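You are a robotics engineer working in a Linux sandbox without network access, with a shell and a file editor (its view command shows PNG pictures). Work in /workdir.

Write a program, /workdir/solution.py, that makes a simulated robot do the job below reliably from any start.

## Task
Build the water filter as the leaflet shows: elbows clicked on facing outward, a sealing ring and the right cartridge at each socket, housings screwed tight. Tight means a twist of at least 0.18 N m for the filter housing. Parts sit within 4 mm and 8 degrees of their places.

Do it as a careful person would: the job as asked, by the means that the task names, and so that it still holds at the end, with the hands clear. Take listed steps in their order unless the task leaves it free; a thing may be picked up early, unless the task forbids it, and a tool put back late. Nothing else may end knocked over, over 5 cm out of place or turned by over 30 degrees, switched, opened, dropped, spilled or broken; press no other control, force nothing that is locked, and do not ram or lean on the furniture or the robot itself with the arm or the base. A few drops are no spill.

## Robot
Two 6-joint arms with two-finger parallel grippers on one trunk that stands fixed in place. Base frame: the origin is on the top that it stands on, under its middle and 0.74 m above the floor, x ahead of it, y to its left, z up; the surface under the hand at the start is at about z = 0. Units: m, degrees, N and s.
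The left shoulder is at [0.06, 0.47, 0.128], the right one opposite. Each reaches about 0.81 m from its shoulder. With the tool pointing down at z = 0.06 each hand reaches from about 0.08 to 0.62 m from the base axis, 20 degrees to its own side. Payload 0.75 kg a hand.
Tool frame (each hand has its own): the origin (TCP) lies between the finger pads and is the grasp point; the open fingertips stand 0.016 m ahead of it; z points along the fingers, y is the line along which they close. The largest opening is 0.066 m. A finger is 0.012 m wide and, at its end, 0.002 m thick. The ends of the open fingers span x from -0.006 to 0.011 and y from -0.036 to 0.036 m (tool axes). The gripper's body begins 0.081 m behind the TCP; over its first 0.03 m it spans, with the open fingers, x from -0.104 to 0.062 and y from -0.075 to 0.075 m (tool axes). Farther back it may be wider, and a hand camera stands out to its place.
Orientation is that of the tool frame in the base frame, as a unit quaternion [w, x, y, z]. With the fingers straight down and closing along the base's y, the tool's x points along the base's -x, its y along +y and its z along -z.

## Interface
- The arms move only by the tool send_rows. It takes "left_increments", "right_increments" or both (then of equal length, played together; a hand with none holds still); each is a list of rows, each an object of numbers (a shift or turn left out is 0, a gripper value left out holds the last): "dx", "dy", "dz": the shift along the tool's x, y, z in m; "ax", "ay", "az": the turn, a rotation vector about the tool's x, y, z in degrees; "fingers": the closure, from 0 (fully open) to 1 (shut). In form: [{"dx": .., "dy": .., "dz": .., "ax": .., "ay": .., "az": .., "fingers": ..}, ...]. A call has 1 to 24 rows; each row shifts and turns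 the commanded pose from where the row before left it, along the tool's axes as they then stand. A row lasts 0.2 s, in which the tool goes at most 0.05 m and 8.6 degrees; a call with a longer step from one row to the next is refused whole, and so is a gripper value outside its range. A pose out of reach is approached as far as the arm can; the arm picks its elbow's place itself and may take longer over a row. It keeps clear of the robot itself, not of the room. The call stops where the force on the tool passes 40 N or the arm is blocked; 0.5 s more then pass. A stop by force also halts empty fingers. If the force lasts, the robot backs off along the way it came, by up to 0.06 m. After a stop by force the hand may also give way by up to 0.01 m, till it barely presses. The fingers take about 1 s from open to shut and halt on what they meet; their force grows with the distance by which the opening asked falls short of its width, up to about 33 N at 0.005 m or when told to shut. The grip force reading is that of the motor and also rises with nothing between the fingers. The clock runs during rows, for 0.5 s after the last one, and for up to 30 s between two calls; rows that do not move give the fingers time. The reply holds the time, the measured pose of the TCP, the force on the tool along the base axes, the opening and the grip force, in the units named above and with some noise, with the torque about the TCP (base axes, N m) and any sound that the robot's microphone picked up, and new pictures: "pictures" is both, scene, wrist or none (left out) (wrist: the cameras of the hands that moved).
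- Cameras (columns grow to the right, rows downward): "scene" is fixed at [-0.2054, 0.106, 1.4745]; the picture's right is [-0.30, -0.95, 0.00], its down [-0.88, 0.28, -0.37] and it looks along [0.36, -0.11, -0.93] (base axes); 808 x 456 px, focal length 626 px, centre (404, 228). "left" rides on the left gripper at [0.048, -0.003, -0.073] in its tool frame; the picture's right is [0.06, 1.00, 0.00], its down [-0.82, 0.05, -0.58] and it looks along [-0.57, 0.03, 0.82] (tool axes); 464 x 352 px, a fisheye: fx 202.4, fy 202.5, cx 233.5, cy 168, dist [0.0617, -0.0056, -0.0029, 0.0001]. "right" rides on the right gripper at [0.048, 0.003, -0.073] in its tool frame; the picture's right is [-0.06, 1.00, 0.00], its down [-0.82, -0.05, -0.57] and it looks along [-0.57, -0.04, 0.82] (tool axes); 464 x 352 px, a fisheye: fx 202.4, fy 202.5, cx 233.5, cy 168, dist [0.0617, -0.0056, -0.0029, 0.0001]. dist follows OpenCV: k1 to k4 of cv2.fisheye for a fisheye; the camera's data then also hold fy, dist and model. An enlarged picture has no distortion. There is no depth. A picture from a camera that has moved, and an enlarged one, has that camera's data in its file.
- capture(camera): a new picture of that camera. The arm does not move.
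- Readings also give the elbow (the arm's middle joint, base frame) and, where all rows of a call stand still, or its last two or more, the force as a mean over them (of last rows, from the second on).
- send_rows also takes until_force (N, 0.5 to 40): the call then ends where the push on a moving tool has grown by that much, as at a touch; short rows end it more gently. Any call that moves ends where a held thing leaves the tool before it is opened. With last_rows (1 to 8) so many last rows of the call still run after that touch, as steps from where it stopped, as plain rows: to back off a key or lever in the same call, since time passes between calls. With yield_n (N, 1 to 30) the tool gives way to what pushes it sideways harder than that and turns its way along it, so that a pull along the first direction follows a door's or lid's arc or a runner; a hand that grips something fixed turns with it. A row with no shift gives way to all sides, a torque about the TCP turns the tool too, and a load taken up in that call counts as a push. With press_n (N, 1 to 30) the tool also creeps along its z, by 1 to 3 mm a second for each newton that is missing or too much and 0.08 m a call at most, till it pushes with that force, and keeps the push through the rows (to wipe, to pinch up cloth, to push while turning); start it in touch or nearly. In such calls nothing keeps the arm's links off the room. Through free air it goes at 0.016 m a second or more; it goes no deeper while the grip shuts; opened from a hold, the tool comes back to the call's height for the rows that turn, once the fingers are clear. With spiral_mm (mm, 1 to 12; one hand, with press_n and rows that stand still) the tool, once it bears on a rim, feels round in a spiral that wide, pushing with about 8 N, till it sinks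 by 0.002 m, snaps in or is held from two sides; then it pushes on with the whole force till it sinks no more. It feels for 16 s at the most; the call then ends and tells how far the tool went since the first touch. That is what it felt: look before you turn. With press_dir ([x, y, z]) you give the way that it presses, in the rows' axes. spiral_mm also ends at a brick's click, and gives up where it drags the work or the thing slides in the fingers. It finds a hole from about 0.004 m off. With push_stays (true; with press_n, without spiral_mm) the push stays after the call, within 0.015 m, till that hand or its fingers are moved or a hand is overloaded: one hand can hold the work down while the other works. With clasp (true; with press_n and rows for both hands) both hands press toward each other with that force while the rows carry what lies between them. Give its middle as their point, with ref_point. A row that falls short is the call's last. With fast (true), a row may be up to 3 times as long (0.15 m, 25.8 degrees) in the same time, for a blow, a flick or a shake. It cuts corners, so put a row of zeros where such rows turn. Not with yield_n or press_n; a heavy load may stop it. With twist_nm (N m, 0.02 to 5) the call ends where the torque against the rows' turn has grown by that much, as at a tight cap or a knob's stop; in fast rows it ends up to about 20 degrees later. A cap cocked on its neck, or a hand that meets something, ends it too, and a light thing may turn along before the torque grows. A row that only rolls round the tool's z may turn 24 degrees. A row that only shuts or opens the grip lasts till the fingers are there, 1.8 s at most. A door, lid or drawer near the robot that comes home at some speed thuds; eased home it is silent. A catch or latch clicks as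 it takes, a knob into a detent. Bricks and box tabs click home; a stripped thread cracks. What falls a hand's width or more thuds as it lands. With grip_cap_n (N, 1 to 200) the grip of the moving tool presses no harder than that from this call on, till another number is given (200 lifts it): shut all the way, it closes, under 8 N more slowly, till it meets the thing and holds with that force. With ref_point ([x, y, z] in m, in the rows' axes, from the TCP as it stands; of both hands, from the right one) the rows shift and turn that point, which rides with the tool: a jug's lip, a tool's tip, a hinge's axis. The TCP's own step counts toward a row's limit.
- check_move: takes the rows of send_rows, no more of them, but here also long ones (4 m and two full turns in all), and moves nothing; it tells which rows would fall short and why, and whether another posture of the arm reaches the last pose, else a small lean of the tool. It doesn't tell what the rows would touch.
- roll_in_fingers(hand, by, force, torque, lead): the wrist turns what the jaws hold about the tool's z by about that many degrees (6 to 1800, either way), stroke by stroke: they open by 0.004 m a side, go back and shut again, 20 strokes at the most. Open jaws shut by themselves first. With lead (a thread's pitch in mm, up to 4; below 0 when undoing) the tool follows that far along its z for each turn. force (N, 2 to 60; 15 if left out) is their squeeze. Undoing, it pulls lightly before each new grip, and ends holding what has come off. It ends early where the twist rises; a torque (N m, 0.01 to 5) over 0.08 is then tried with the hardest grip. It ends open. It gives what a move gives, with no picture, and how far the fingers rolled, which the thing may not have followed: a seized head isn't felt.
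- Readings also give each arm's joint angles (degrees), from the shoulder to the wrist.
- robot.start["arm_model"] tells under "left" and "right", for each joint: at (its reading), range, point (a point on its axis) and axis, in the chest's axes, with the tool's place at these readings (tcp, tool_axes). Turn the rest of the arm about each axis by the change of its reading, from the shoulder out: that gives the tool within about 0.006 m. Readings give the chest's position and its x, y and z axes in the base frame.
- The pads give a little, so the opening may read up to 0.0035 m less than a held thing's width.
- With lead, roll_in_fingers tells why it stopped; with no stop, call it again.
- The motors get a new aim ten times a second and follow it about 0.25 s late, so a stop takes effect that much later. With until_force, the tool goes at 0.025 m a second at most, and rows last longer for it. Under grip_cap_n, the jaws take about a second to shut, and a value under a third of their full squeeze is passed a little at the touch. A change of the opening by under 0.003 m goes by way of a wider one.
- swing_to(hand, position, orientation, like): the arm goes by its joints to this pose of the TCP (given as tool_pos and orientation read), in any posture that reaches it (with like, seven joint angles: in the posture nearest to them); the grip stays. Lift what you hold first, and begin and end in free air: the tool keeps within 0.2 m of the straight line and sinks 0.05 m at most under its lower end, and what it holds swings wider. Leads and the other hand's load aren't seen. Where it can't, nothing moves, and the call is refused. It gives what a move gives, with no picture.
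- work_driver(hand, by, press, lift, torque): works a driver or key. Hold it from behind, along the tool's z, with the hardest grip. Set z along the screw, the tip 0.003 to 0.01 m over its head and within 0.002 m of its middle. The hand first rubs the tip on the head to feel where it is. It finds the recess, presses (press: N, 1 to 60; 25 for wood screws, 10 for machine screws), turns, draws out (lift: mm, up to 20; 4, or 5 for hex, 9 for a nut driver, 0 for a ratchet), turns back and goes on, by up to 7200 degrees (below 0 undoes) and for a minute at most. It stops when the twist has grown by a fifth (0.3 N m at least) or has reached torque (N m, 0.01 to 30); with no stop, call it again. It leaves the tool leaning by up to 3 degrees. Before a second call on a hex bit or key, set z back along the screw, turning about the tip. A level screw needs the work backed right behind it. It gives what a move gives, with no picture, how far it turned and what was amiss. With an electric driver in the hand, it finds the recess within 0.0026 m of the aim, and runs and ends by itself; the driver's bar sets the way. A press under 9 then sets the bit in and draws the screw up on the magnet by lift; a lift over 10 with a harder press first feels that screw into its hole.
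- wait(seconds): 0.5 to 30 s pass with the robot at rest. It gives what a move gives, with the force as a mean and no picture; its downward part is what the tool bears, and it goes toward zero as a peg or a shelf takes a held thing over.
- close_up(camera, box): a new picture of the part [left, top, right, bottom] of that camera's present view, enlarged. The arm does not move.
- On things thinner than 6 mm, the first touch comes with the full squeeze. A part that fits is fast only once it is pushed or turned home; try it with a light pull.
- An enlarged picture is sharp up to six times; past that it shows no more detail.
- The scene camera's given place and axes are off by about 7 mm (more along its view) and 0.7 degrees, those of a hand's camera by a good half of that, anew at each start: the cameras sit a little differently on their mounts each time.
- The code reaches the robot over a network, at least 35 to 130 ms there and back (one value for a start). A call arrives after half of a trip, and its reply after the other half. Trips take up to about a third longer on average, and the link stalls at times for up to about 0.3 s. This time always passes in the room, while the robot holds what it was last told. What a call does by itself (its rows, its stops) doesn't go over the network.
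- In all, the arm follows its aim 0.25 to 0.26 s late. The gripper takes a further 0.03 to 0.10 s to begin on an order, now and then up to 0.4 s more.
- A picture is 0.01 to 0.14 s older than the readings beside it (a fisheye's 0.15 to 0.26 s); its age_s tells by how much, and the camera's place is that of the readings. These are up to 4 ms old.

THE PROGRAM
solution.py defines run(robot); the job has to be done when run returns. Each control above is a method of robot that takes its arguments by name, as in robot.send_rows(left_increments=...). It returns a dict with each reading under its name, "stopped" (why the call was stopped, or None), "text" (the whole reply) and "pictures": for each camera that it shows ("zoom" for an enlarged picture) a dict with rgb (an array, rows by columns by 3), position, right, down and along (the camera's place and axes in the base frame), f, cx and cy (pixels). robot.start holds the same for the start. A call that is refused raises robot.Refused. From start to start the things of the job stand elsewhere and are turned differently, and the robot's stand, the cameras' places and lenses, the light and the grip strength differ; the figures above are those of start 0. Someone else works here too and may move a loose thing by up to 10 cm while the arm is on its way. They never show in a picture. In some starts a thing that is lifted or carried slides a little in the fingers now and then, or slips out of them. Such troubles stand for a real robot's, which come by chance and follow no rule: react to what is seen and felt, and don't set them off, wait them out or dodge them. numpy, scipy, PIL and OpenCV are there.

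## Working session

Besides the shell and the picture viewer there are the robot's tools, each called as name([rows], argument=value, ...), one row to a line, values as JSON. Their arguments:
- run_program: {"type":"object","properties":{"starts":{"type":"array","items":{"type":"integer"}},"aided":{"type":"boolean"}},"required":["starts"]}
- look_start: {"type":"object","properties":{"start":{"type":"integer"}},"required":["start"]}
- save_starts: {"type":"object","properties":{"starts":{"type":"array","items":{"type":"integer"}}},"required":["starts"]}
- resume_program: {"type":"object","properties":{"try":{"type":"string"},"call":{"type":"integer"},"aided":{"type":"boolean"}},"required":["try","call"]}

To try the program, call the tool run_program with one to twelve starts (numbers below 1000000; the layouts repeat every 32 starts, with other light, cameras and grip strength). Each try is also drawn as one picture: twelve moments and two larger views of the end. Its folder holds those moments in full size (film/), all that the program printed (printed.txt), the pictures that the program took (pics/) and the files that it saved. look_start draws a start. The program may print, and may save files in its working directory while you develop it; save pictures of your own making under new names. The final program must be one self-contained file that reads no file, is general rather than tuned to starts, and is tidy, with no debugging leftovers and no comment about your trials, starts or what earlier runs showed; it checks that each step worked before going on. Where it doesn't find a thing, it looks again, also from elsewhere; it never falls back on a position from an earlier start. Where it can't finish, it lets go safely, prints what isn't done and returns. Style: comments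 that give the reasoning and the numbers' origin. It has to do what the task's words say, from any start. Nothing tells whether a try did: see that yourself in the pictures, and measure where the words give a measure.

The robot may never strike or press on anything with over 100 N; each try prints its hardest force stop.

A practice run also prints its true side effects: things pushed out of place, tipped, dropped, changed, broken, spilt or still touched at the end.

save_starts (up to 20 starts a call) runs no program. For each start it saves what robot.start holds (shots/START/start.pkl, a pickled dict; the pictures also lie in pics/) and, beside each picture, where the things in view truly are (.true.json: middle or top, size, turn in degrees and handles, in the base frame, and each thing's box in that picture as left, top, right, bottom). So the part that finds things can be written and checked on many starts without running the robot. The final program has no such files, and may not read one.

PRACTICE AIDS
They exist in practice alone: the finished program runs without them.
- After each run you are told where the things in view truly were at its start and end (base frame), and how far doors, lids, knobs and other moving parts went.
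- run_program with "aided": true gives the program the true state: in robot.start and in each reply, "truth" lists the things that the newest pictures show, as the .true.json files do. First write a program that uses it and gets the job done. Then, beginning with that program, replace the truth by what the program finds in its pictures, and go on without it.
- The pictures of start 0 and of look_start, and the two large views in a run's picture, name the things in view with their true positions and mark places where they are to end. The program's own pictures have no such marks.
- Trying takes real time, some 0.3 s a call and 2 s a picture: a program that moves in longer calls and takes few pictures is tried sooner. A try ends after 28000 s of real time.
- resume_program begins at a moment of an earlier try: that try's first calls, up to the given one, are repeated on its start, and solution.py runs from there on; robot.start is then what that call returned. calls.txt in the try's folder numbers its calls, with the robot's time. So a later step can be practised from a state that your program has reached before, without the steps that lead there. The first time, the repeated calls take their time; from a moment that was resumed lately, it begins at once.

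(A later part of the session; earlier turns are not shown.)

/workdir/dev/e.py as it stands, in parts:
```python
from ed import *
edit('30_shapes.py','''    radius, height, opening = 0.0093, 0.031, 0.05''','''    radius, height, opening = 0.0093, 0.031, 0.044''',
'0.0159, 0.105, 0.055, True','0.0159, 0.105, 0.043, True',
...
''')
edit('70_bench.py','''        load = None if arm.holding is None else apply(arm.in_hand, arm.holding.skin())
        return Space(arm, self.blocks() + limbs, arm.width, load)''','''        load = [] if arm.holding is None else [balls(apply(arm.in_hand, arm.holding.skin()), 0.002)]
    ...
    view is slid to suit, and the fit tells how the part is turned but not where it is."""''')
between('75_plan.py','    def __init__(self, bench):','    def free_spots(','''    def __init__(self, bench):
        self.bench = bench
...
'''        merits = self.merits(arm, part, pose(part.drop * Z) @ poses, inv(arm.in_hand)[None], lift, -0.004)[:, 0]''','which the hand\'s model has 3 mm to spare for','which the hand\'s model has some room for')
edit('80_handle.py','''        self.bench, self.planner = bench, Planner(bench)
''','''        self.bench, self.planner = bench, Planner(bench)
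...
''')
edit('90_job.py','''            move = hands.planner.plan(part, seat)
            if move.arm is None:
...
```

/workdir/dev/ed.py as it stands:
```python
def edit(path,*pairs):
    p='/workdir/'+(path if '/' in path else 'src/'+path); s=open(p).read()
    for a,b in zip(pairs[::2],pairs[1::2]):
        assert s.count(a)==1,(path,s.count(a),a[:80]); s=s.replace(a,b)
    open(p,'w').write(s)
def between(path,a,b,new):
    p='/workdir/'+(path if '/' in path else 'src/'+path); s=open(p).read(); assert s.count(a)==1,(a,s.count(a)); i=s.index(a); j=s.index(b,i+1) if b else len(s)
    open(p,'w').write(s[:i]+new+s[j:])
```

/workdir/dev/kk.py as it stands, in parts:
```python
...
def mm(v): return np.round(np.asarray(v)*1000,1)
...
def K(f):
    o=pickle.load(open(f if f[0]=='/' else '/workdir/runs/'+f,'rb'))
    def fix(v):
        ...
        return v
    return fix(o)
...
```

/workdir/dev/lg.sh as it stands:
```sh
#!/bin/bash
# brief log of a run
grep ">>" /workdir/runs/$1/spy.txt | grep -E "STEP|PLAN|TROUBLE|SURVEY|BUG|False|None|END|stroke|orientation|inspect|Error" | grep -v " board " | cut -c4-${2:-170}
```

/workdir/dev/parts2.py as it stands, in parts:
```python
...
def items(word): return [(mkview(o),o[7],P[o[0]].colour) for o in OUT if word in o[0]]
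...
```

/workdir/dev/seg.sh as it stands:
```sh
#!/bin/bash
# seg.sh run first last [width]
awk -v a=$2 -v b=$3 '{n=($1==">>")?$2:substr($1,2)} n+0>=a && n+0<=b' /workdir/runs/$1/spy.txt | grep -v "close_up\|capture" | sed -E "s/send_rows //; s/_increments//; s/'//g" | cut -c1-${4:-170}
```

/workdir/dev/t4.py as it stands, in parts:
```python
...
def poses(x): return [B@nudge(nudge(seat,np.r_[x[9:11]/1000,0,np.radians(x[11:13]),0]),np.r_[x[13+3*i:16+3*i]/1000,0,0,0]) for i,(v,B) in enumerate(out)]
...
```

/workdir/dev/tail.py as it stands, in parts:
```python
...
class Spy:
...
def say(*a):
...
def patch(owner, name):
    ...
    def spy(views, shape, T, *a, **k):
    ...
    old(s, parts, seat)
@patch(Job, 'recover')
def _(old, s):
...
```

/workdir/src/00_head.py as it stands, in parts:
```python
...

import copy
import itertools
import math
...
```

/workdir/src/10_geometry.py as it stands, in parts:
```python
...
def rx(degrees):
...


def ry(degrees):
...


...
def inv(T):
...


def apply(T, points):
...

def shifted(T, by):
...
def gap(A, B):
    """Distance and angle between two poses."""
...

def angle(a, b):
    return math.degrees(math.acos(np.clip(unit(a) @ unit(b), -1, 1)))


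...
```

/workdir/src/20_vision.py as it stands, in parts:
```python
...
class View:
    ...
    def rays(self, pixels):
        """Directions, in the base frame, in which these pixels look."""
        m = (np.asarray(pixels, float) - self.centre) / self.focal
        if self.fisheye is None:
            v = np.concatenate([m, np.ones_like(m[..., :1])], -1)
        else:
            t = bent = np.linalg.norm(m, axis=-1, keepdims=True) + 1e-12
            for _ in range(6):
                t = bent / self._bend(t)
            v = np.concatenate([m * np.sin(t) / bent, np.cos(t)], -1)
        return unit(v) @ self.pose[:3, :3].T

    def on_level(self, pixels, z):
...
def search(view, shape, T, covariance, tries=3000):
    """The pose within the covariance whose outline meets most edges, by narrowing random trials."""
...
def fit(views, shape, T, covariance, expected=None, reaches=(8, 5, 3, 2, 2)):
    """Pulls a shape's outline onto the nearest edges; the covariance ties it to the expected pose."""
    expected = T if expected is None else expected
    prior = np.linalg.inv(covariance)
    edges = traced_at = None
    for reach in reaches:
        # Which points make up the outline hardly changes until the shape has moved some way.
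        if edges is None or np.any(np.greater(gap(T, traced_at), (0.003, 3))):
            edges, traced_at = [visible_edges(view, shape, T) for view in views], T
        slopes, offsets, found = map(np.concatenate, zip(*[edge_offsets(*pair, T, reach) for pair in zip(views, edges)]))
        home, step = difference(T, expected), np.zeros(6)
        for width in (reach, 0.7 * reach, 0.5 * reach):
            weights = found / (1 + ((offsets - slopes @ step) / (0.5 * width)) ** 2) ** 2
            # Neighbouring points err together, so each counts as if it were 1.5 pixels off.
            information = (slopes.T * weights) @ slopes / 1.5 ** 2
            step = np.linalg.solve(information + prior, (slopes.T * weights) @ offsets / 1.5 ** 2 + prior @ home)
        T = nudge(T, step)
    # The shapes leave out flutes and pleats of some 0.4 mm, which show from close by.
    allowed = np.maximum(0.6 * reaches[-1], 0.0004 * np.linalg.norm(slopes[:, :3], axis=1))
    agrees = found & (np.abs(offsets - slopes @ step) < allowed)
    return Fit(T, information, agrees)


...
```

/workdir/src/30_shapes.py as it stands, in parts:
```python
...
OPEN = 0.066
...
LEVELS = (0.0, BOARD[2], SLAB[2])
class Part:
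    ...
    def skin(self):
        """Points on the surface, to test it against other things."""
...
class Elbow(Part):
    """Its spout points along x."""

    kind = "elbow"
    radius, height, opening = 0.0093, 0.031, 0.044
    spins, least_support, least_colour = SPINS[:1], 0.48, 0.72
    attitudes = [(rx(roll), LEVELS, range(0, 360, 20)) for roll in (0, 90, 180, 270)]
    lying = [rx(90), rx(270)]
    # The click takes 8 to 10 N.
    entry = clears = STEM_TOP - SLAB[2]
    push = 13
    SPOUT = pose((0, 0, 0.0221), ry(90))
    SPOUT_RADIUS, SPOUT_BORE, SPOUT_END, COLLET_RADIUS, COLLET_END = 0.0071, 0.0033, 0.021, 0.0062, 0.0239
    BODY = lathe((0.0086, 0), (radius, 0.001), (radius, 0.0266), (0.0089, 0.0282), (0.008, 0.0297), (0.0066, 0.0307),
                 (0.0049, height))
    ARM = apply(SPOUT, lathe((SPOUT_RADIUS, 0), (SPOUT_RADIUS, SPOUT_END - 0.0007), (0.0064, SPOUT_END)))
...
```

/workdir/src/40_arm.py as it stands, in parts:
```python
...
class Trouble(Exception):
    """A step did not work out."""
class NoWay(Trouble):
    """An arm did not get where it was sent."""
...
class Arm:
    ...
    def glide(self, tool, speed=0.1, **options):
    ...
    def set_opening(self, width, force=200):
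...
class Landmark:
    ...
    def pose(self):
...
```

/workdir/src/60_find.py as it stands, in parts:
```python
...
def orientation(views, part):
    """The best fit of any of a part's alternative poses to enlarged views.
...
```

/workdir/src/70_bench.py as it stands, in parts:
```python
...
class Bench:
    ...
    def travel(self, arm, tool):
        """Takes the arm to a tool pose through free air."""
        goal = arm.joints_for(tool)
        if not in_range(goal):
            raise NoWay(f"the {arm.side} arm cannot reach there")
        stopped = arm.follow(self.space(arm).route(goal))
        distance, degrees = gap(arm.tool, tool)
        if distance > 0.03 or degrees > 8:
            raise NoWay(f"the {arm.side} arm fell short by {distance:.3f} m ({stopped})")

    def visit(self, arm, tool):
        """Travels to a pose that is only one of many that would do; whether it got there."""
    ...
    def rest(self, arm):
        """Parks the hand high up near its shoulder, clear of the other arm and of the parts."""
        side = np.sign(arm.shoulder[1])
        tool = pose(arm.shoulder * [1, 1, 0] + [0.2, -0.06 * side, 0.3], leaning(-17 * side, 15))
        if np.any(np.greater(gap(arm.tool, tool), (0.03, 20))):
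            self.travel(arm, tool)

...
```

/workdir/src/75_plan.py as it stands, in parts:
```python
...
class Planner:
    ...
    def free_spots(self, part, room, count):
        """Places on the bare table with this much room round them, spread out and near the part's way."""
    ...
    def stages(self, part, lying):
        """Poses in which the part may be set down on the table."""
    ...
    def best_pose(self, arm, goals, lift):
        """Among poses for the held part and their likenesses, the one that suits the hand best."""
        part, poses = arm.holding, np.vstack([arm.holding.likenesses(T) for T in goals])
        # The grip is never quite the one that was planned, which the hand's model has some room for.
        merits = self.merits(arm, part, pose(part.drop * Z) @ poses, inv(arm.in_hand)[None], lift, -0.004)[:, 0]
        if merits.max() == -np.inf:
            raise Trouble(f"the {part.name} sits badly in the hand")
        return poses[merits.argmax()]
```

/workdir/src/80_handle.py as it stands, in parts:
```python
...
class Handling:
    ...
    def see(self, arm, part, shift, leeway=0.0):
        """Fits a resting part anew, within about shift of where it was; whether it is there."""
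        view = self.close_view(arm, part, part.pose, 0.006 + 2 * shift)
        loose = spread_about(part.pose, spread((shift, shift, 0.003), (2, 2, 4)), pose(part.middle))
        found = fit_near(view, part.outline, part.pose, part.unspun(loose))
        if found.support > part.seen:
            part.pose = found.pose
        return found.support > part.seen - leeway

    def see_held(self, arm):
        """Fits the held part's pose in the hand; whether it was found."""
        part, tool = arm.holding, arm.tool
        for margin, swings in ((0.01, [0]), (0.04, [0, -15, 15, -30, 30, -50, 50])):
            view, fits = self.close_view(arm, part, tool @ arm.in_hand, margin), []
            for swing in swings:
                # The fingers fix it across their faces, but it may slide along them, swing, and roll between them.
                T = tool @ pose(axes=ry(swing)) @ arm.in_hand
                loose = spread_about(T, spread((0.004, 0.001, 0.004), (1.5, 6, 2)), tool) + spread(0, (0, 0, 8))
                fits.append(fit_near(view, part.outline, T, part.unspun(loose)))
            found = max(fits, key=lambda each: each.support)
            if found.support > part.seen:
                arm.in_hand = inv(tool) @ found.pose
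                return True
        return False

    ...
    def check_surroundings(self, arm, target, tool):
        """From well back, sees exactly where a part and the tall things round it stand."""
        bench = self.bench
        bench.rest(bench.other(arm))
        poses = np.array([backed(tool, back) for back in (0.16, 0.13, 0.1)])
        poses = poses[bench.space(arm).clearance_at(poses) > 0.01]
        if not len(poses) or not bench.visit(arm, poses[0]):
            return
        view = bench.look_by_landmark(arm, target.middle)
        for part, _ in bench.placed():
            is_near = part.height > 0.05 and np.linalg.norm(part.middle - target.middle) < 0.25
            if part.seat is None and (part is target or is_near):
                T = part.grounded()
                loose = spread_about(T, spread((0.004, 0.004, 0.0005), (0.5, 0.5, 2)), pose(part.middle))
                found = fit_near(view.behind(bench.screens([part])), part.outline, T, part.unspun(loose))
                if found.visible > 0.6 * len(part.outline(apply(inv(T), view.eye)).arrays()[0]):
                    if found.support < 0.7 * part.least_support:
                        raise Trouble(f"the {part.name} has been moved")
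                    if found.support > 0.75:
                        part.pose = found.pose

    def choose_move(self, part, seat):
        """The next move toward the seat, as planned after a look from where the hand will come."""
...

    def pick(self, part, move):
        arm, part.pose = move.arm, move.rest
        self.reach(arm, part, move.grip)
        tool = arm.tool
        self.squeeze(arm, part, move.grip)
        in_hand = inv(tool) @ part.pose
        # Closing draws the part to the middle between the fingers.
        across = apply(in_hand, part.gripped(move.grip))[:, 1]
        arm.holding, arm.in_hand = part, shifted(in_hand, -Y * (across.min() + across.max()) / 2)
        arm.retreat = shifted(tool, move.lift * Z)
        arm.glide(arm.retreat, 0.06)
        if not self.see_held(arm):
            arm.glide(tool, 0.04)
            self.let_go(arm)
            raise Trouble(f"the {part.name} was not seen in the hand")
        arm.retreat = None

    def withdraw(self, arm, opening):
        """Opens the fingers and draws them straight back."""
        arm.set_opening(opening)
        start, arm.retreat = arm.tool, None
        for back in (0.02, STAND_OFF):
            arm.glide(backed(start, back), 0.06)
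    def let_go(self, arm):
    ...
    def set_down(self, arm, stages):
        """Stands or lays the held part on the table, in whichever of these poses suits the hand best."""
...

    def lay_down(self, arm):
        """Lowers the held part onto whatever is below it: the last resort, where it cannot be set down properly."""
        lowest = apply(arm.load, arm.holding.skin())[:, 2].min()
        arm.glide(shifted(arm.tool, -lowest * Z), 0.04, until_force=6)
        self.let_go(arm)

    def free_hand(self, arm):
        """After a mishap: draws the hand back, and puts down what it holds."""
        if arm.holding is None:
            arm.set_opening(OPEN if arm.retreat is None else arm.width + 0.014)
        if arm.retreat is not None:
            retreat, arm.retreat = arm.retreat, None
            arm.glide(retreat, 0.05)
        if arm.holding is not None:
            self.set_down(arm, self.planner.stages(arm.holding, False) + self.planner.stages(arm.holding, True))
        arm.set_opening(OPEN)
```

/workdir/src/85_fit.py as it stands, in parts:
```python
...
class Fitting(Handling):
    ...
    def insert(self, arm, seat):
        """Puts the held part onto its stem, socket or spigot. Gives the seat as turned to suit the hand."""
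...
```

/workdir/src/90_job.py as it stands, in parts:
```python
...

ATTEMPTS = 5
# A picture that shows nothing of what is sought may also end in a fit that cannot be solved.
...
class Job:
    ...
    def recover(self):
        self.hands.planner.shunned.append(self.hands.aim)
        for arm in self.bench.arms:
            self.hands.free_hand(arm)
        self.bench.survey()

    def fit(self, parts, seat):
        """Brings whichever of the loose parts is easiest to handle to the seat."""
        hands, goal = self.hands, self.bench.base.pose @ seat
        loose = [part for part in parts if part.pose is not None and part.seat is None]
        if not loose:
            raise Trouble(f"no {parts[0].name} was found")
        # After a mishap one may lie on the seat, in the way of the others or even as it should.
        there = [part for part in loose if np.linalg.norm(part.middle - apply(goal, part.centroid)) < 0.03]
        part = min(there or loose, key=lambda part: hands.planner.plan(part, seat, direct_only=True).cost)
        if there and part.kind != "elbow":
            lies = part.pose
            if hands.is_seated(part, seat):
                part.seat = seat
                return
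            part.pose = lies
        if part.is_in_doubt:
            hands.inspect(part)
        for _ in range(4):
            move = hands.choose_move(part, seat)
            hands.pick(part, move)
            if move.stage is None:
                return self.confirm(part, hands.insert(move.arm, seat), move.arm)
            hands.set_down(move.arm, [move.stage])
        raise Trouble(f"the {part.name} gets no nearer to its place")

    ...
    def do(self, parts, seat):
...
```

```bash
cd /workdir/dev; cat kk.py load.py m.py ed.py build.py | head -120; ls ../runs/035_start44 | head -80 | tr '\n' ' '
```

```text
from load import *
import types,load
np.set_printoptions(suppress=True,linewidth=200)
m=types.ModuleType('sol'); m.__dict__.update(load.__dict__); sys.modules['sol']=m
def mm(v): return np.round(np.asarray(v)*1000,1)
def dd(A,B):
    d=difference(A,B); R=A[:3,:3]; return f"{mm(R@d[:3])}mm {np.round(np.degrees(R@d[3:]),1)}deg"
def K(f):
    o=pickle.load(open(f if f[0]=='/' else '/workdir/runs/'+f,'rb'))
    def fix(v):
        if isinstance(v,list): return [fix(x) for x in v]
        if isinstance(v,View): v.log=v.log.astype(np.float32)
        return v
    return fix(o)
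def marks(view,shape,T,S=2,reach=2):
    im=np.clip(np.exp(view.log)-12,0,255).astype(np.uint8); im[~view.free]=im[~view.free]//2+np.array([0,60,0],np.uint8); im=cv2.resize(im,None,fx=S,fy=S,interpolation=cv2.INTER_CUBIC)
    e=visible_edges(view,shape,T); px,n,k,_=projected(view,e,T); seen=view.shows(px+np.array([-2,0,2])[:,None,None]*n).all(0)
    sl,off,found=edge_offsets(view,e,T,reach); ok=found&(np.abs(off)<np.maximum(1.2,.0004*np.linalg.norm(sl[:,:3],axis=1)))
    for u,g,f in zip(px[seen],ok,found): cv2.circle(im,tuple(np.rint((u+.5)*S-.5).astype(int).tolist()),1,(0,255,255) if g else (255,0,0) if f else (255,0,255),-1)
    return im
def show(ims,cols=3,scale=1): montage(ims,cols,'/workdir/tmp/a.png',scale)
def pics_at(run,arm,kind='zoom'):
    out=[]; cam=(arm.read_pose@arm.nominal_mount)[:3,3]
    for f in sorted(glob.glob(f'/workdir/runs/{run}/pics/*_{kind}.json')):
        d=json.load(open(f))
        if np.linalg.norm(np.array(d['position'])-cam)<.0025: d['rgb']=cv2.imread(f[:-4]+'png')[:,:,::-1]; out.append(d)
    return out
import glob,sys,pickle,json,os
sys.path[:0]=['/workdir/tmp','/workdir/dev']
for f in sorted(glob.glob('/workdir/src/*.py')): exec(compile(open(f).read(),f,'exec'))
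from mont import montage
def draw(view,shape,T,im=None,col=(255,0,255),S=2):
    if im is None:
        im=view.rgb.copy(); im[~view.free]=im[~view.free]//2+np.array([0,60,0],np.uint8); im=cv2.resize(im,None,fx=S,fy=S,interpolation=cv2.INTER_CUBIC)
    px,n,k,_=projected(view,visible_edges(view,shape,T),T)
    for u in px:
        if np.abs(u).max()<5000: cv2.circle(im,tuple(np.rint((u+.5)*S-.5).astype(int)),1 if S>1 else 0,col,-1)
    return im
import sys,cv2,glob
from mont import montage
cols=int(sys.argv[1]); scale=float(sys.argv[2]); fs=[f for a in sys.argv[3:] for f in sorted(glob.glob(a))]
print(fs); montage([cv2.imread(f)[:,:,::-1] for f in fs],cols,'/workdir/tmp/a.png',scale)
def edit(path,*pairs):
    p='/workdir/'+(path if '/' in path else 'src/'+path); s=open(p).read()
    for a,b in zip(pairs[::2],pairs[1::2]):
        assert s.count(a)==1,(path,s.count(a),a[:80]); s=s.replace(a,b)
    open(p,'w').write(s)
def between(path,a,b,new):
    p='/workdir/'+(path if '/' in path else 'src/'+path); s=open(p).read(); assert s.count(a)==1,(a,s.count(a)); i=s.index(a); j=s.index(b,i+1) if b else len(s)
    open(p,'w').write(s[:i]+new+s[j:])
"""build.py [final] | [run call] [stop=kind]"""
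import glob,sys
text='\n\n'.join(open(f).read().rstrip('\n')+'\n' for f in sorted(glob.glob('/workdir/src/*.py')))
a=sys.argv[1:]
if a!=['final']:
    stop=[x[5:] for x in a if x.startswith('stop=')]; a=[x for x in a if not x.startswith('stop=')]
    text+=open('/workdir/dev/tail.py').read()+f"RESUMES={ {x.split("start")[1]:(x,int(n)) for x,n in zip(a[::2],a[1::2])} }\nSTOP_AT={stop[0] if stop else None!r}\n"
open('/workdir/solution.py','w').write(text); compile(text,'s','exec'); print(text.count('\n'),'lines')
calls.txt ck_150.pkl ck_191.pkl ck_240.pkl ck_282.pkl ck_324.pkl ck_76.pkl film film.png k0082_inspect.pkl k0099_held.pkl k0113_see.pkl k0157_inspect.pkl k0200_inspect.pkl k0247_inspect.pkl o0082_inspect0.jpg o0082_inspect1.jpg o0082_inspect2.jpg o0087_see.jpg o0090_see.jpg o0095_held.jpg o0097_base.jpg o0099_held.jpg o0103_held.jpg o0105_held.jpg o0113_see.jpg o0157_inspect0.jpg o0157_inspect1.jpg o0157_inspect2.jpg o0163_see.jpg o0166_see.jpg o0172_held.jpg o0174_base.jpg o0175_held.jpg o0177_held.jpg o0178_base.jpg o0180_base.jpg o0181_held.jpg o0185_held.jpg o0190_base.jpg o0191_see.jpg o0200_inspect0.jpg o0200_inspect1.jpg o0200_inspect2.jpg o0247_inspect0.jpg o0247_inspect1.jpg o0247_inspect2.jpg o0252_see.jpg o0255_see.jpg o0261_held.jpg o0263_base.jpg o0264_held.jpg o0266_held.jpg o0267_base.jpg o0269_base.jpg o0270_held.jpg o0276_held.jpg o0281_base.jpg o0282_see.jpg o0288_see.jpg o0291_see.jpg o0296_held.jpg o0298_base.jpg o0299_held.jpg o0301_held.jpg o0302_base.jpg o0305_base.jpg o0306_held.jpg o0314_held.jpg o0323_base.jpg o0324_see.jpg o0329_see.jpg o0332_see.jpg o0337_held.jpg pics printed.txt solution.py spy.txt 
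```

```bash
cd /workdir/dev; cat > q1.py <<'E'
from kk import *
for run,cks in (('035_start44',(76,150,191,240)),('035_start33',None)):
    fs=sorted(glob.glob(f'/workdir/runs/{run}/ck_*.pkl'),key=lambda f:int(f.split('_')[-1][:-4]))
    for f in fs[:9]:
        j=K(f); print(f.split('/')[-2:], [(mm(e.middle), round(e.tilt)) if e.pose is not None else None for e in j.bench.elbows])
E
python3 q1.py; ./seg.sh 035_start44 82 114 150 | grep -v "^>> .*board"
```

```text
['035_start44', 'ck_76.pkl'] [(array([ 191.7, -230.2,   13.6]), 11), (array([ 210.6, -352. ,   14.8]), 15)]
['035_start44', 'ck_150.pkl'] [(array([ 111.3, -224.9,   17.7]), 13), (array([ 209.7, -350.8,   14.6]), 17)]
['035_start44', 'ck_191.pkl'] [(array([339.8,  67.7,  47.1]), 1), (array([ 209.7, -350.8,   14.6]), 17)]
['035_start44', 'ck_240.pkl'] [(array([339.8,  67.7,  47.1]), 1), (array([ 218. , -279.5,   10. ]), 72)]
['035_start44', 'ck_282.pkl'] [(array([339.8,  67.7,  47.1]), 1), (array([124.2,  18.3,  47.7]), 1)]
['035_start44', 'ck_324.pkl'] [(array([339.8,  67.7,  47.1]), 1), (array([124.2,  18.3,  47.7]), 1)]
['035_start33', 'ck_76.pkl'] [(array([ 247.9, -189.5,    6.6]), 100), (array([ 209.1, -362.4,    9.4]), 107)]
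['035_start33', 'ck_241.pkl'] [(array([143.6,  93.8,  16.1]), 9), (array([ 210.4, -362.1,   12. ]), 111)]
['035_start33', 'ck_282.pkl'] [(array([322.1,  -1.8,  46. ]), 2), (array([ 210.4, -362.1,   12. ]), 111)]
['035_start33', 'ck_392.pkl'] [(array([322.1,  -1.8,  46. ]), 2), (array([116.6, 145.8,  10.6]), 11)]
['035_start33', 'ck_439.pkl'] [(array([322.1,  -1.8,  46. ]), 2), (array([111.3, 150.5,  17.2]), 93)]
['035_start33', 'ck_486.pkl'] [(array([322.1,  -1.8,  46. ]), 2), (array([113.7, 149.5,  17.1]), 171)]
['035_start33', 'ck_534.pkl'] [(array([322.1,  -1.8,  46. ]), 2), (array([114.3, 149.5,  18.3]), 167)]
>> 82 orientation 0.89 3
>> 82 inspect blue elbow [ 2.8  0.6 -0.3]mm [ 1.9 -9.5 -0.2]deg tilt 2 mid [ 191.7 -230.2   13.6]
>> 82 PLAN blue elbow [ 191.7 -230.2   13.6] tilt 2 cost 2.3 right lean 12 grip 10 [ 1.3  0.3 30.9]  0s
#83 t=159.2 {right: 19} [0.1972, -0.2622, 0.1831] F[-0.3, -0.3, -1.5] M[0.05, -0.1, -0.07] w=0.0663 
>> 84 around blu 0.53/1.0 [ 1.8  0.5 -0. ] fil 0.90/0.3 [1.7 2.  0. ] fil 0.00/0.0 [0. 0. 0.]
#85 t=161.2 {right: 2, grip_cap_n: 200} [0.1969, -0.2616, 0.1841] F[-0.6, 0.5, -1.5] M[-0.01, -0.1, -0.03] w=0.0439 
#86 t=163.0 {right: 6} [0.1914, -0.2438, 0.0867] F[-0.4, -0.3, 2.3] M[-0.08, 0.02, 0.04] w=0.0439 
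>> 87 see True sup 0.90 n142 [4.1 4.7 4.6]mm [-1.2 -1.1  1.3]deg
#88 t=165.2 {right: 6} [0.1882, -0.2369, 0.0599] F[-0.2, 0.2, 2.0] M[-0.05, 0.09, 0.04] w=0.0439 
#89 t=166.2 {right: 2} [0.1893, -0.2375, 0.0589] F[-0.3, -0.5, 0.6] M[-0.01, 0.08, 0.01] w=0.0439 
>> 90 see True sup 0.88 n138 [0.4 1.5 0.2]mm [-0.1  0.1  0.4]deg
#91 t=168.4 {right: 6} [0.1894, -0.2334, 0.0371] F[0.7, -0.9, 2.0] M[-0.09, 0.03, 0.03] w=0.0439 
#92 t=169.4 {right: 2} [0.1883, -0.2331, 0.0349] F[-0.2, 0.2, 1.9] M[-0.1, 0.05, 0.05] w=0.0439 
#93 t=170.9 {right: 2, grip_cap_n: 200} [0.1874, -0.2327, 0.0342] F[0.2, -0.5, 4.8] M[0.0, 0.02, -0.01] w=0.0175 
#94 t=172.9 {right: 7} [0.1892, -0.2317, 0.0763] F[0.9, 0.9, -2.3] M[0.01, -0.07, -0.02] w=0.0175 
>> 95 held True sup 0.92 n81 tool-in-part [ 0.8  0.8 -0.6] [-0.7  0.3 -2. ] w 0.0175 
#96 t=177.4 {right: 16} [0.233, -0.0193, 0.2184] F[-2.1, -6.4, -2.1] M[0.13, -0.07, 0.01] w=0.0175 
>> 97 base sup 1.00 n204 [-0.8  0.6 -0.3]mm [ 0.   0.1 -0. ]deg local [-0.5  0.2 -0.3]mm [ 0.   0.1 -0. ]deg
>> 99 held False sup 0.67 n60 x8 tool-in-part [0. 0. 0.] [0. 0. 0.] w 0.0175 
>> 99 TROUBLE the blue elbow was not seen in the hand
>> 99 RECOVER
#100 t=181.0 {left: 2, grip_cap_n: 200} [0.2634, 0.4127, 0.2998] F[0.2, 0.3, -0.4] M[-0.03, 0.0, 0.02] w=0.066 
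#101 t=182.0 {left: 2, grip_cap_n: 200} [0.2634, 0.4127, 0.2998] F[0.1, -0.7, 0.3] M[0.02, 0.01, -0.02] w=0.066 
#102 t=184.9 {right: 11} [0.1026, -0.2302, 0.068] F[0.2, 3.1, 0.1] M[-0.07, 0.01, -0.02] w=0.0175 
>> 103 held True sup 0.94 n83 tool-in-part [-0.1  0.  -0. ] [ 0.4  0.2 -0.5] w 0.0175 
#104 t=186.5 {right: 4} [0.1035, -0.2322, 0.0412] F[-0.7, -0.3, 1.8] M[-0.08, -0.01, -0.06] w=0.0175 
>> 105 held True sup 0.87 n78 tool-in-part [-0.2  0.1  0.4] [ 0.5 -0.2  0.1] w 0.0175 
#106 t=188.3 {right: 4} [0.1038, -0.2343, 0.0361] F[-0.5, -0.8, 0.1] M[0.0, 0.01, 0.01] w=0.0175 
#107 t=189.7 {right: 4} [0.1034, -0.2326, 0.0328] F[0.3, 0.4, 1.3] M[-0.12, -0.04, 0.01] w=0.0175 
#108 t=191.2 {right: 4} [0.1038, -0.2327, 0.0308] F[-1.1, -3.3, 15.7] M[-0.12, 0.07, -0.03] w=0.0175 
>> 108 lower 2 (3) [0.1 1.2 5.4]mm [ 0.1 -0.1  0.1]deg F [-1.1 -3.3 15.7]
#109 t=193.0 {right: 6, press_n: 2} [0.1038, -0.2344, 0.0311] F[-0.2, -0.1, 1.1] M[-0.05, -0.02, -0.03] w=0.0175 
#110 t=194.4 {right: 2, grip_cap_n: 200} [0.1038, -0.2344, 0.0311] F[-0.2, 0.1, 0.6] M[-0.08, 0.0, 0.01] w=0.0435 
#111 t=196.0 {right: 5} [0.0996, -0.2343, 0.0509] F[0.3, 0.0, -3.8] M[0.12, -0.03, 0.0] w=0.0435 
#112 t=197.9 {right: 6} [0.0935, -0.2327, 0.084] F[0.0, 1.0, -1.1] M[0.1, 0.0, 0.0] w=0.0435 
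>> 113 see True sup 0.71 n112 [ 0.8 -3.2  2.7]mm [-0.4  3.   0.6]deg
#114 t=199.7 {right: 2, grip_cap_n: 200} [0.0935, -0.2323, 0.0846] F[-0.1, 1.4, -1.4] M[0.0, -0.02, 0.0] w=0.0653 
```

```bash
cd /workdir/dev; cat > q2.py <<'E'
import glob,re,numpy as np
rows={}
for f in sorted(glob.glob('/workdir/runs/0[23]*/spy.txt')):
    if int(f.split('/')[-2][:3])<26: continue
    name=None; first=False
    for l in open(f):
        m=re.search(r'PLAN (\w+ \w+)',l)
        if m: name=m.group(1).split()[1]; first=True
        m=re.search(r'held (\w+) sup ([\d.]+).*tool-in-part \[(.*?)\] \[(.*?)\]',l)
        if m and name:
            d=np.array(m.group(3).split(),float); a=np.array(m.group(4).split(),float)
            rows.setdefault((name,first),[]).append((float(m.group(2)),*d,*a,f.split('/')[-2],l.split()[1])); first=False
for k,v in sorted(rows.items()):
    A=np.array([r[:7] for r in v]); print(k,len(v),'sup min/5%',A[:,0].min(),np.percentile(A[:,0],5).round(2),'abs95',np.percentile(np.abs(A[:,1:]),95,axis=0).round(1))
    for r in v:
        if np.linalg.norm(r[1:4])>4.5 or np.abs(r[4:7]).max()>8: print('     ',[float(x) if not isinstance(x,str) else x for x in r])
E
python3 q2.py
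```

```text
('cartridge', False) 96 sup min/5% 0.74 0.8 abs95 [0.5 0.1 0.5 0.1 0.4 0.1]
      [0.93, -12.9, 0.2, -13.1, 0.1, 3.1, -0.0, '035_start34', '298']
('cartridge', True) 24 sup min/5% 0.79 0.87 abs95 [1.8 0.4 2.  0.7 0.5 0.6]
      [0.79, -3.4, -0.5, -6.0, -0.7, -0.1, 0.6, '035_start34', '294']
('elbow', False) 125 sup min/5% 0.67 0.79 abs95 [0.6 0.5 0.9 2.2 2.5 1.6]
      [0.83, 3.2, -0.5, -2.3, -0.8, -11.9, 2.0, '035_start33', '130']
('elbow', True) 38 sup min/5% 0.81 0.81 abs95 [1.7 1.1 1.7 2.3 2.9 2.6]
('housing', False) 111 sup min/5% 0.66 0.72 abs95 [0.5 0.2 0.7 0.4 1.1 0.4]
      [0.91, 6.0, -0.1, -0.9, -0.0, -5.6, -0.7, '035_start40', '807']
('housing', True) 29 sup min/5% 0.68 0.71 abs95 [1.2 0.4 2.  0.4 1.  0.7]
      [0.68, -8.4, 1.4, -16.7, 0.6, 1.5, -0.2, '035_start40', '421']
('ring', False) 100 sup min/5% 0.92 0.96 abs95 [0.1 0.1 0.3 0.3 0.6 0. ]
      [0.96, 0.5, 0.2, -6.7, 1.1, -0.4, -0.0, '028_start21', '320']
('ring', True) 26 sup min/5% 0.94 0.96 abs95 [1.6 0.4 2.3 3.  1.9 0.4]
      [0.98, 0.2, 0.1, 4.7, 10.1, -3.0, 0.1, '035_start44', '337']
```

```bash
cd /workdir/dev; cat > e1.py <<'E'
from ed import *
edit('30_shapes.py',
'''    attitudes = [(rx(roll), LEVELS, range(0, 360, 20)) for roll in (0, 90, 180, 270)]
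''','''    # On its foot, either side or its top; bridging from the foot's rim to the spout's end; or on its back.
    attitudes = [(tipped, LEVELS, range(0, 360, 20)) for tipped in (*map(rx, range(0, 360, 90)), ry(46), ry(-90))]
''')
E
python3 e1.py; cat t7.py; cat > q3.py <<'E'
from kk import *
import time
for f in sorted(glob.glob('/workdir/runs/03[0-5]_*/k*_inspect.pkl')):
    views,part=K(f)
    if part.kind!='elbow': continue
    t=time.time(); r=orientation(views,part); print(f[14:],part.name,round(r.support,2),'tilt',round(angle(r.pose[:3,2],Z)),'spout z',round(r.pose[2,0],2),f'{time.time()-t:.0f}s',flush=True)
E
python3 q3.py
```

```text
from kk import *
import time
rnd=np.random.default_rng(1); ims=[]
for f in sorted(glob.glob('/workdir/runs/02[0-9]*/k*_inspect.pkl')):
    views,part=K(f); P=part.pose; o=[]
    for trial in range(4):
        part.pose=P if trial==0 else shifted(part.alternatives()[rnd.integers(len(part.alternatives()))],rnd.normal(size=3)*.002)
        t=time.time(); r=orientation(views,part)
        if trial==0: T0=r.pose
        g=gap(P if trial==0 else T0,r.pose); o.append(f'{r.support:.2f} {g[0]*1000:.0f}mm {g[1]:.0f}deg')
        part.pose=P
    print(f[14:],' | '.join(o),round(time.time()-t,1))
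030_start11/k0083_inspect.pkl blue elbow 0.95 tilt 1 spout z -0.02 17s
030_start11/k0127_inspect.pkl green elbow 0.94 tilt 1 spout z 0.02 14s
030_start4/k0081_inspect.pkl blue elbow 0.9 tilt 95 spout z -0.08 14s
030_start4/k0140_inspect.pkl blue elbow 0.91 tilt 95 spout z -0.09 13s
030_start4/k0220_inspect.pkl blue elbow 0.93 tilt 93 spout z -0.11 14s
030_start4/k0315_inspect.pkl green elbow 0.88 tilt 179 spout z -0.0 11s
030_start4/k0376_inspect.pkl green elbow 0.92 tilt 180 spout z -0.0 11s
032_start4/k0081_inspect.pkl blue elbow 0.9 tilt 95 spout z -0.07 10s
033_start4/k0081_inspect.pkl blue elbow 0.95 tilt 95 spout z -0.09 10s
033_start4/k0150_inspect.pkl green elbow 0.91 tilt 180 spout z -0.0 10s
033_start4/k0213_inspect.pkl green elbow 0.83 tilt 180 spout z -0.0 11s
035_start33/k0084_inspect.pkl blue elbow 0.91 tilt 94 spout z -0.1 13s
035_start33/k0247_inspect.pkl blue elbow 0.91 tilt 0 spout z 0.01 10s
035_start33/k0291_inspect.pkl green elbow 0.92 tilt 93 spout z -0.1 11s
035_start33/k0399_inspect.pkl green elbow 0.93 tilt 45 spout z -0.7 11s
035_start33/k0446_inspect.pkl green elbow 1.0 tilt 45 spout z -0.71 10s
035_start33/k0494_inspect.pkl green elbow 0.99 tilt 45 spout z -0.71 12s
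035_start33/k0541_inspect.pkl green elbow 1.0 tilt 45 spout z -0.7 14s
035_start34/k0082_inspect.pkl blue elbow 0.91 tilt 2 spout z 0.03 14s
035_start34/k0127_inspect.pkl green elbow 0.92 tilt 1 spout z 0.01 10s
035_start40/k0081_inspect.pkl blue elbow 0.94 tilt 0 spout z 0.0 10s
035_start40/k0127_inspect.pkl green elbow 0.97 tilt 0 spout z 0.0 14s
035_start44/k0082_inspect.pkl blue elbow 0.89 tilt 2 spout z 0.02 15s
035_start44/k0157_inspect.pkl blue elbow 0.92 tilt 0 spout z 0.01 13s
035_start44/k0200_inspect.pkl green elbow 0.21 tilt 1 spout z 0.01 14s
035_start44/k0247_inspect.pkl green elbow 0.86 tilt 91 spout z -0.11 11s
```

```bash
cd /workdir/dev; cat > e2.py <<'E'
from ed import *
between('75_plan.py','''        # The grip is never quite the one''',None,
'''        # The grip is never quite the one that was planned, which the hand's model has some room for.
        # Where the fingertips stand out below the part, it may also be let go from a little higher.
        for drop in part.drop + np.array([0, 0.005, 0.01]):
            merits = self.merits(arm, part, pose(drop * Z) @ poses, inv(arm.in_hand)[None], lift, -0.004)[:, 0]
            if merits.max() > -np.inf:
                return poses[merits.argmax()]
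        raise Trouble(f"the {part.name} sits badly in the hand")
''')
edit('80_handle.py',
'''        for margin, swings in ((0.01, [0]), (0.04, [0, -15, 15, -30, 30, -50, 50])):
''','''        # If the wider search finds it where it was, a poorer fit will do.
        for margin, swings, leeway in ((0.01, [0], 0), (0.04, [0, -15, 15, -30, 30, -50, 50], 0.15)):
''',
'''            if found.support > part.seen:
                arm.in_hand''','''            if found.support > part.seen - leeway * is_near(found.pose, arm.load, 0.003, 5):
                arm.in_hand''',
'''    def pick(self, part, move):
        arm, part.pose''','''    def pick(self, part, move):
        """Takes a part up; whether it is fit to be carried. One that has slid in the fingers is put back."""
        arm, part.pose''',
'''        arm.holding, arm.in_hand = part, shifted(in_hand, -Y * (across.min() + across.max()) / 2)
        arm.retreat = shifted(tool, move.lift * Z)
''','''        in_hand = shifted(in_hand, -Y * (across.min() + across.max()) / 2)
        arm.holding, arm.in_hand, arm.retreat = part, in_hand, shifted(tool, move.lift * Z)
''',
'''            raise Trouble(f"the {part.name} was not seen in the hand")
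        arm.retreat = None
''','''            raise Trouble(f"the {part.name} was not seen in the hand")
        arm.retreat = None
        # A sound grip is within 3 mm of where the pictures put it.
        has_slid = gap(inv(in_hand), inv(arm.in_hand))[0] > 0.007
        if has_slid:
            self.set_down(arm, [part.pose])
        return not has_slid
''',
'''            is_near = part.height > 0.05 and np.linalg.norm(part.middle - target.middle) < 0.25
            if part.seat is None and (part is target or is_near):''',
'''            may_topple = part.height > 0.05 and np.linalg.norm(part.middle - target.middle) < 0.25
            if part.seat is None and (part is target or may_topple):''')
between('80_handle.py','''    def lay_down(self, arm):''',None,
'''    def lay_down(self, arm):
        """The last resort: lowers the held part as it hangs until it touches, over a free spot if it gets to one."""
        part = arm.holding
        for spot in self.planner.free_spots(part, part.height / 2 + 0.035, 6):
            if self.bench.visit(arm, shifted(arm.tool, spot + 0.12 * Z - apply(arm.load, part.centroid))):
                break
        lowest = apply(arm.load, part.skin())[:, 2].min()
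        arm.glide(shifted(arm.tool, -lowest * Z), 0.04, until_force=6)
        self.let_go(arm)

    def free_hand(self, arm):
        """After a mishap: draws the hand back, and puts down what it holds."""
        if arm.holding is None:
            arm.set_opening(OPEN if arm.retreat is None else arm.width + 0.014)
        if arm.retreat is not None:
            retreat, arm.retreat = arm.retreat, None
            arm.glide(retreat, 0.05)
        if arm.holding is not None:
            with contextlib.suppress(Trouble):
                self.set_down(arm, self.planner.stages(arm.holding, False) + self.planner.stages(arm.holding, True))
        if arm.holding is not None:
            self.lay_down(arm)
        arm.set_opening(OPEN)
''')
edit('00_head.py','import copy\n','import contextlib\nimport copy\n')
edit('10_geometry.py','''def angle(a, b):''','''def is_near(A, B, distance, degrees):
    return bool(np.all(np.less(gap(A, B), (distance, degrees))))


def angle(a, b):''')
edit('20_vision.py','np.any(np.greater(gap(T, traced_at), (0.003, 3)))','not is_near(T, traced_at, 0.003, 3)')
edit('70_bench.py','if np.any(np.greater(gap(arm.tool, tool), (0.03, 20))):','if not is_near(arm.tool, tool, 0.03, 20):',
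'''        distance, degrees = gap(arm.tool, tool)
        if distance > 0.03 or degrees > 8:
            raise NoWay(f"the {arm.side} arm fell short by {distance:.3f} m ({stopped})")''',
'''        if not is_near(arm.tool, tool, 0.03, 8):
            raise NoWay(f"the {arm.side} arm fell short by {gap(arm.tool, tool)[0]:.3f} m ({stopped})")''')
edit('90_job.py','ATTEMPTS = 5','ATTEMPTS = 7',
'''        for _ in range(4):
            move = hands.choose_move(part, seat)
            hands.pick(part, move)
''','''        for _ in range(6):
            move = hands.choose_move(part, seat)
            if not hands.pick(part, move):
                continue
''',
'''                try:
                    self.hands.free_hand(arm)
                finally:
                    if arm.holding is not None:
                        self.hands.lay_down(arm)
                    self.bench.rest(arm)
''','''                self.hands.free_hand(arm)
                self.bench.rest(arm)
''')
E
python3 e2.py; cat >> tail.py <<'E'
E
python3 - <<'E'
import sys; sys.path.insert(0,'/workdir/dev')
from ed import *
edit('dev/tail.py','''@patch(Job, 'recover')''','''@patch(Handling, 'pick')
def _(old, s, part, move):
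    r = old(s, part, move)
    if not r: say('TROUBLE (soft) put back')
    return r
@patch(Handling, 'lay_down')
def _(old, s, arm):
    say('TROUBLE (soft) lay down'); old(s, arm)
@patch(Job, 'recover')''')
E
python3 build.py 035_start44 324 035_start33 392
```

```text
2768 lines
```

```bash
cd /workdir/dev; python3 build.py 035_start44 324 035_start33 392 stop=cartridge
```

```text
2768 lines
```

resume_program(try="035_start33", call=392)

```text
start 33: the program ran to its end; ended at 946 s after 155 calls; force stops 0; side effects: none; picture: runs/036_start33/film.png
truly, at the start (base frame, m): filter base middle [0.221, -0.072, 0.027], turned -172.0 degrees; sealing ring middle [0.289, 0.381, 0.023], turned 80.0 degrees; sediment cartridge middle [0.42, 0.282, 0.065], turned -113.0 degrees; sealing ring middle [0.274, 0.301, 0.023], turned 80.0 degrees; carbon cartridge middle [0.383, 0.135, 0.053], turned 43.0 degrees; sealing ring middle [0.259, 0.22, 0.023], turned 80.0 degrees; membrane cartridge middle [0.434, 0.357, 0.065], turned 6.0 degrees; filter housing middle [0.445, -0.163, 0.027], turned 2.0 degrees; filter housing middle [0.309, -0.324, 0.075], turned -14.0 degrees; filter housing middle [0.407, -0.406, 0.075], turned 106.0 degrees; blue elbow middle [0.242, -0.192, 0.009], turned 6.0 degrees; green elbow middle [0.199, -0.361, 0.009], turned -171.0 degrees; ribbed board middle [0.343, 0.288, 0.014], turned -100.0 degrees; leaflet middle [0.62, -0.039, 0.133], turned -89.0 degrees; peg board middle [0.348, -0.363, 0.012], turned -91.0 degrees
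truly, at the end (base frame, m): filter base middle [0.22, -0.069, 0.027], turned -170.0 degrees; sealing ring middle [0.139, -0.103, 0.033], turned -14.0 degrees; sediment cartridge middle [0.42, 0.282, 0.065], turned -113.0 degrees; sealing ring middle [0.308, -0.074, 0.033], turned -90.0 degrees; carbon cartridge middle [0.383, 0.135, 0.053], turned 43.0 degrees; sealing ring middle [0.224, -0.088, 0.033], turned 44.0 degrees; membrane cartridge middle [0.434, 0.357, 0.065], turned 6.0 degrees; filter housing middle [0.445, -0.163, 0.027], turned 2.0 degrees; filter housing middle [0.309, -0.324, 0.075], turned -14.0 degrees; filter housing middle [0.407, -0.406, 0.075], turned 106.0 degrees; blue elbow middle [0.326, -0.004, 0.046], turned -172.0 degrees; green elbow middle [0.099, -0.043, 0.046], turned -170.0 degrees; peg board middle [0.348, -0.363, 0.012], turned -91.0 degrees
```

resume_program(try="035_start44", call=324)

```text
start 44: the program ran to its end; ended at 674 s after 77 calls; force stops 0; side effects: none; picture: runs/037_start44/film.png
truly, at the start (base frame, m): filter base middle [0.243, -0.003, 0.027], turned -167.0 degrees; sealing ring middle [0.295, 0.389, 0.023], turned 68.0 degrees; sediment cartridge middle [0.4, 0.252, 0.065], turned 132.0 degrees; sealing ring middle [0.265, 0.313, 0.023], turned 68.0 degrees; carbon cartridge middle [0.368, 0.155, 0.065], turned 120.0 degrees; sealing ring middle [0.234, 0.237, 0.023], turned 68.0 degrees; membrane cartridge middle [0.364, 0.337, 0.065], turned -11.0 degrees; filter housing middle [0.313, -0.3, 0.075], turned -132.0 degrees; filter housing middle [0.396, -0.337, 0.075], turned 90.0 degrees; filter housing middle [0.338, -0.552, 0.027], turned 2.0 degrees;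 blue elbow middle [0.188, -0.224, 0.016], turned -74.0 degrees; green elbow middle [0.205, -0.345, 0.016], turned 114.0 degrees; leaflet middle [0.611, -0.068, 0.133], turned -90.0 degrees; ribbed board middle [0.33, 0.287, 0.014], turned -112.0 degrees; peg board middle [0.356, -0.337, 0.012], turned -90.0 degrees
truly, at the end (base frame, m): filter base middle [0.243, -0.002, 0.027], turned -167.0 degrees; sealing ring middle [0.163, -0.04, 0.033], turned -137.0 degrees; sediment cartridge middle [0.4, 0.252, 0.065], turned 132.0 degrees; sealing ring middle [0.247, -0.021, 0.033], turned -70.0 degrees; carbon cartridge middle [0.368, 0.155, 0.065], turned 120.0 degrees; sealing ring middle [0.331, -0.003, 0.033], turned 81.0 degrees; membrane cartridge middle [0.364, 0.337, 0.065], turned -11.0 degrees; filter housing middle [0.313, -0.3, 0.075], turned -132.0 degrees; filter housing middle [0.396, -0.337, 0.075], turned 90.0 degrees; filter housing middle [0.338, -0.552, 0.027], turned 2.0 degrees; blue elbow middle [0.345, 0.068, 0.046], turned -168.0 degrees; green elbow middle [0.12, 0.017, 0.046], turned -167.0 degrees; peg board middle [0.356, -0.337, 0.012], turned -90.0 degrees; ribbed board middle [0.33, 0.287, 0.014], turned -112.0 degrees; leaflet middle [0.611, -0.068, 0.133], turned -90.0 degrees
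```

```bash
cd /workdir/dev; for r in ../runs/03[67]*; do echo $r; ./lg.sh $(basename $r) 150; done
```

```text
../runs/036_start33
392 STEP green elbow t=0 real=0 cpu=1
399 orientation 0.94 3
399 inspect green elbow [ 9.7 -9.8  7.6]mm [-38.2 -38.5  -0.8]deg tilt 45 mid [116.6 145.8  10.6]
399 PLAN green elbow [116.6 145.8  10.6] tilt 45 cost 2.8 left lean 5 grip 40 [-3.8  0.  30.2]  1s
401 PLAN green elbow [112.9 149.6  15.6] tilt 45 cost 2.8 left lean 5 grip 40 [-3.8  0.  30.2]  0s
434 STEP sealing ring t=803.7 real=155 cpu=18
434 PLAN sealing ring [271.1 304.1  23.1] tilt 1 cost 3.7 left lean 9 grip 10 [ 1.   0.  14.3]  1s
437 PLAN sealing ring [271.4 303.   23.2] tilt 1 cost 3.7 left lean 9 grip 10 [ 1.   0.  14.3]  1s
474 STEP sealing ring t=858.0 real=251 cpu=23
474 PLAN sealing ring [257.3 221.4  21.8] tilt 1 cost 3.3 left lean 1 grip 0 [ 3.  0. 14.]  1s
509 STEP sealing ring t=900.0 real=319 cpu=27
509 PLAN sealing ring [284.8 385.8  23.2] tilt 1 cost 3.3 left lean 1 grip 0 [ 3.  0. 14.]  1s
511 PLAN sealing ring [284.9 384.7  23.3] tilt 1 cost 3.3 left lean 1 grip 0 [ 3.  0. 14.]  1s
547 STEP sediment cartridge t=945.8 real=391 cpu=31
547 END t=945.8 real=391 cpu=31
../runs/037_start44
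324 STEP sealing ring t=0 real=0 cpu=1
324 PLAN sealing ring [265.3 313.   22.6] tilt 1 cost 3.2 left lean 1 grip 0 [ 3.  0. 14.]  1s
361 STEP sealing ring t=621.5 real=41 cpu=5
361 PLAN sealing ring [295.9 390.5  25.2] tilt 2 cost 3.2 left lean 2 grip 0 [ 3.  0. 14.]  1s
401 STEP sediment cartridge t=673.7 real=91 cpu=9
401 END t=673.7 real=91 cpu=9
```

```bash
cd /workdir/dev; python3 build.py
```

```text
2768 lines
```

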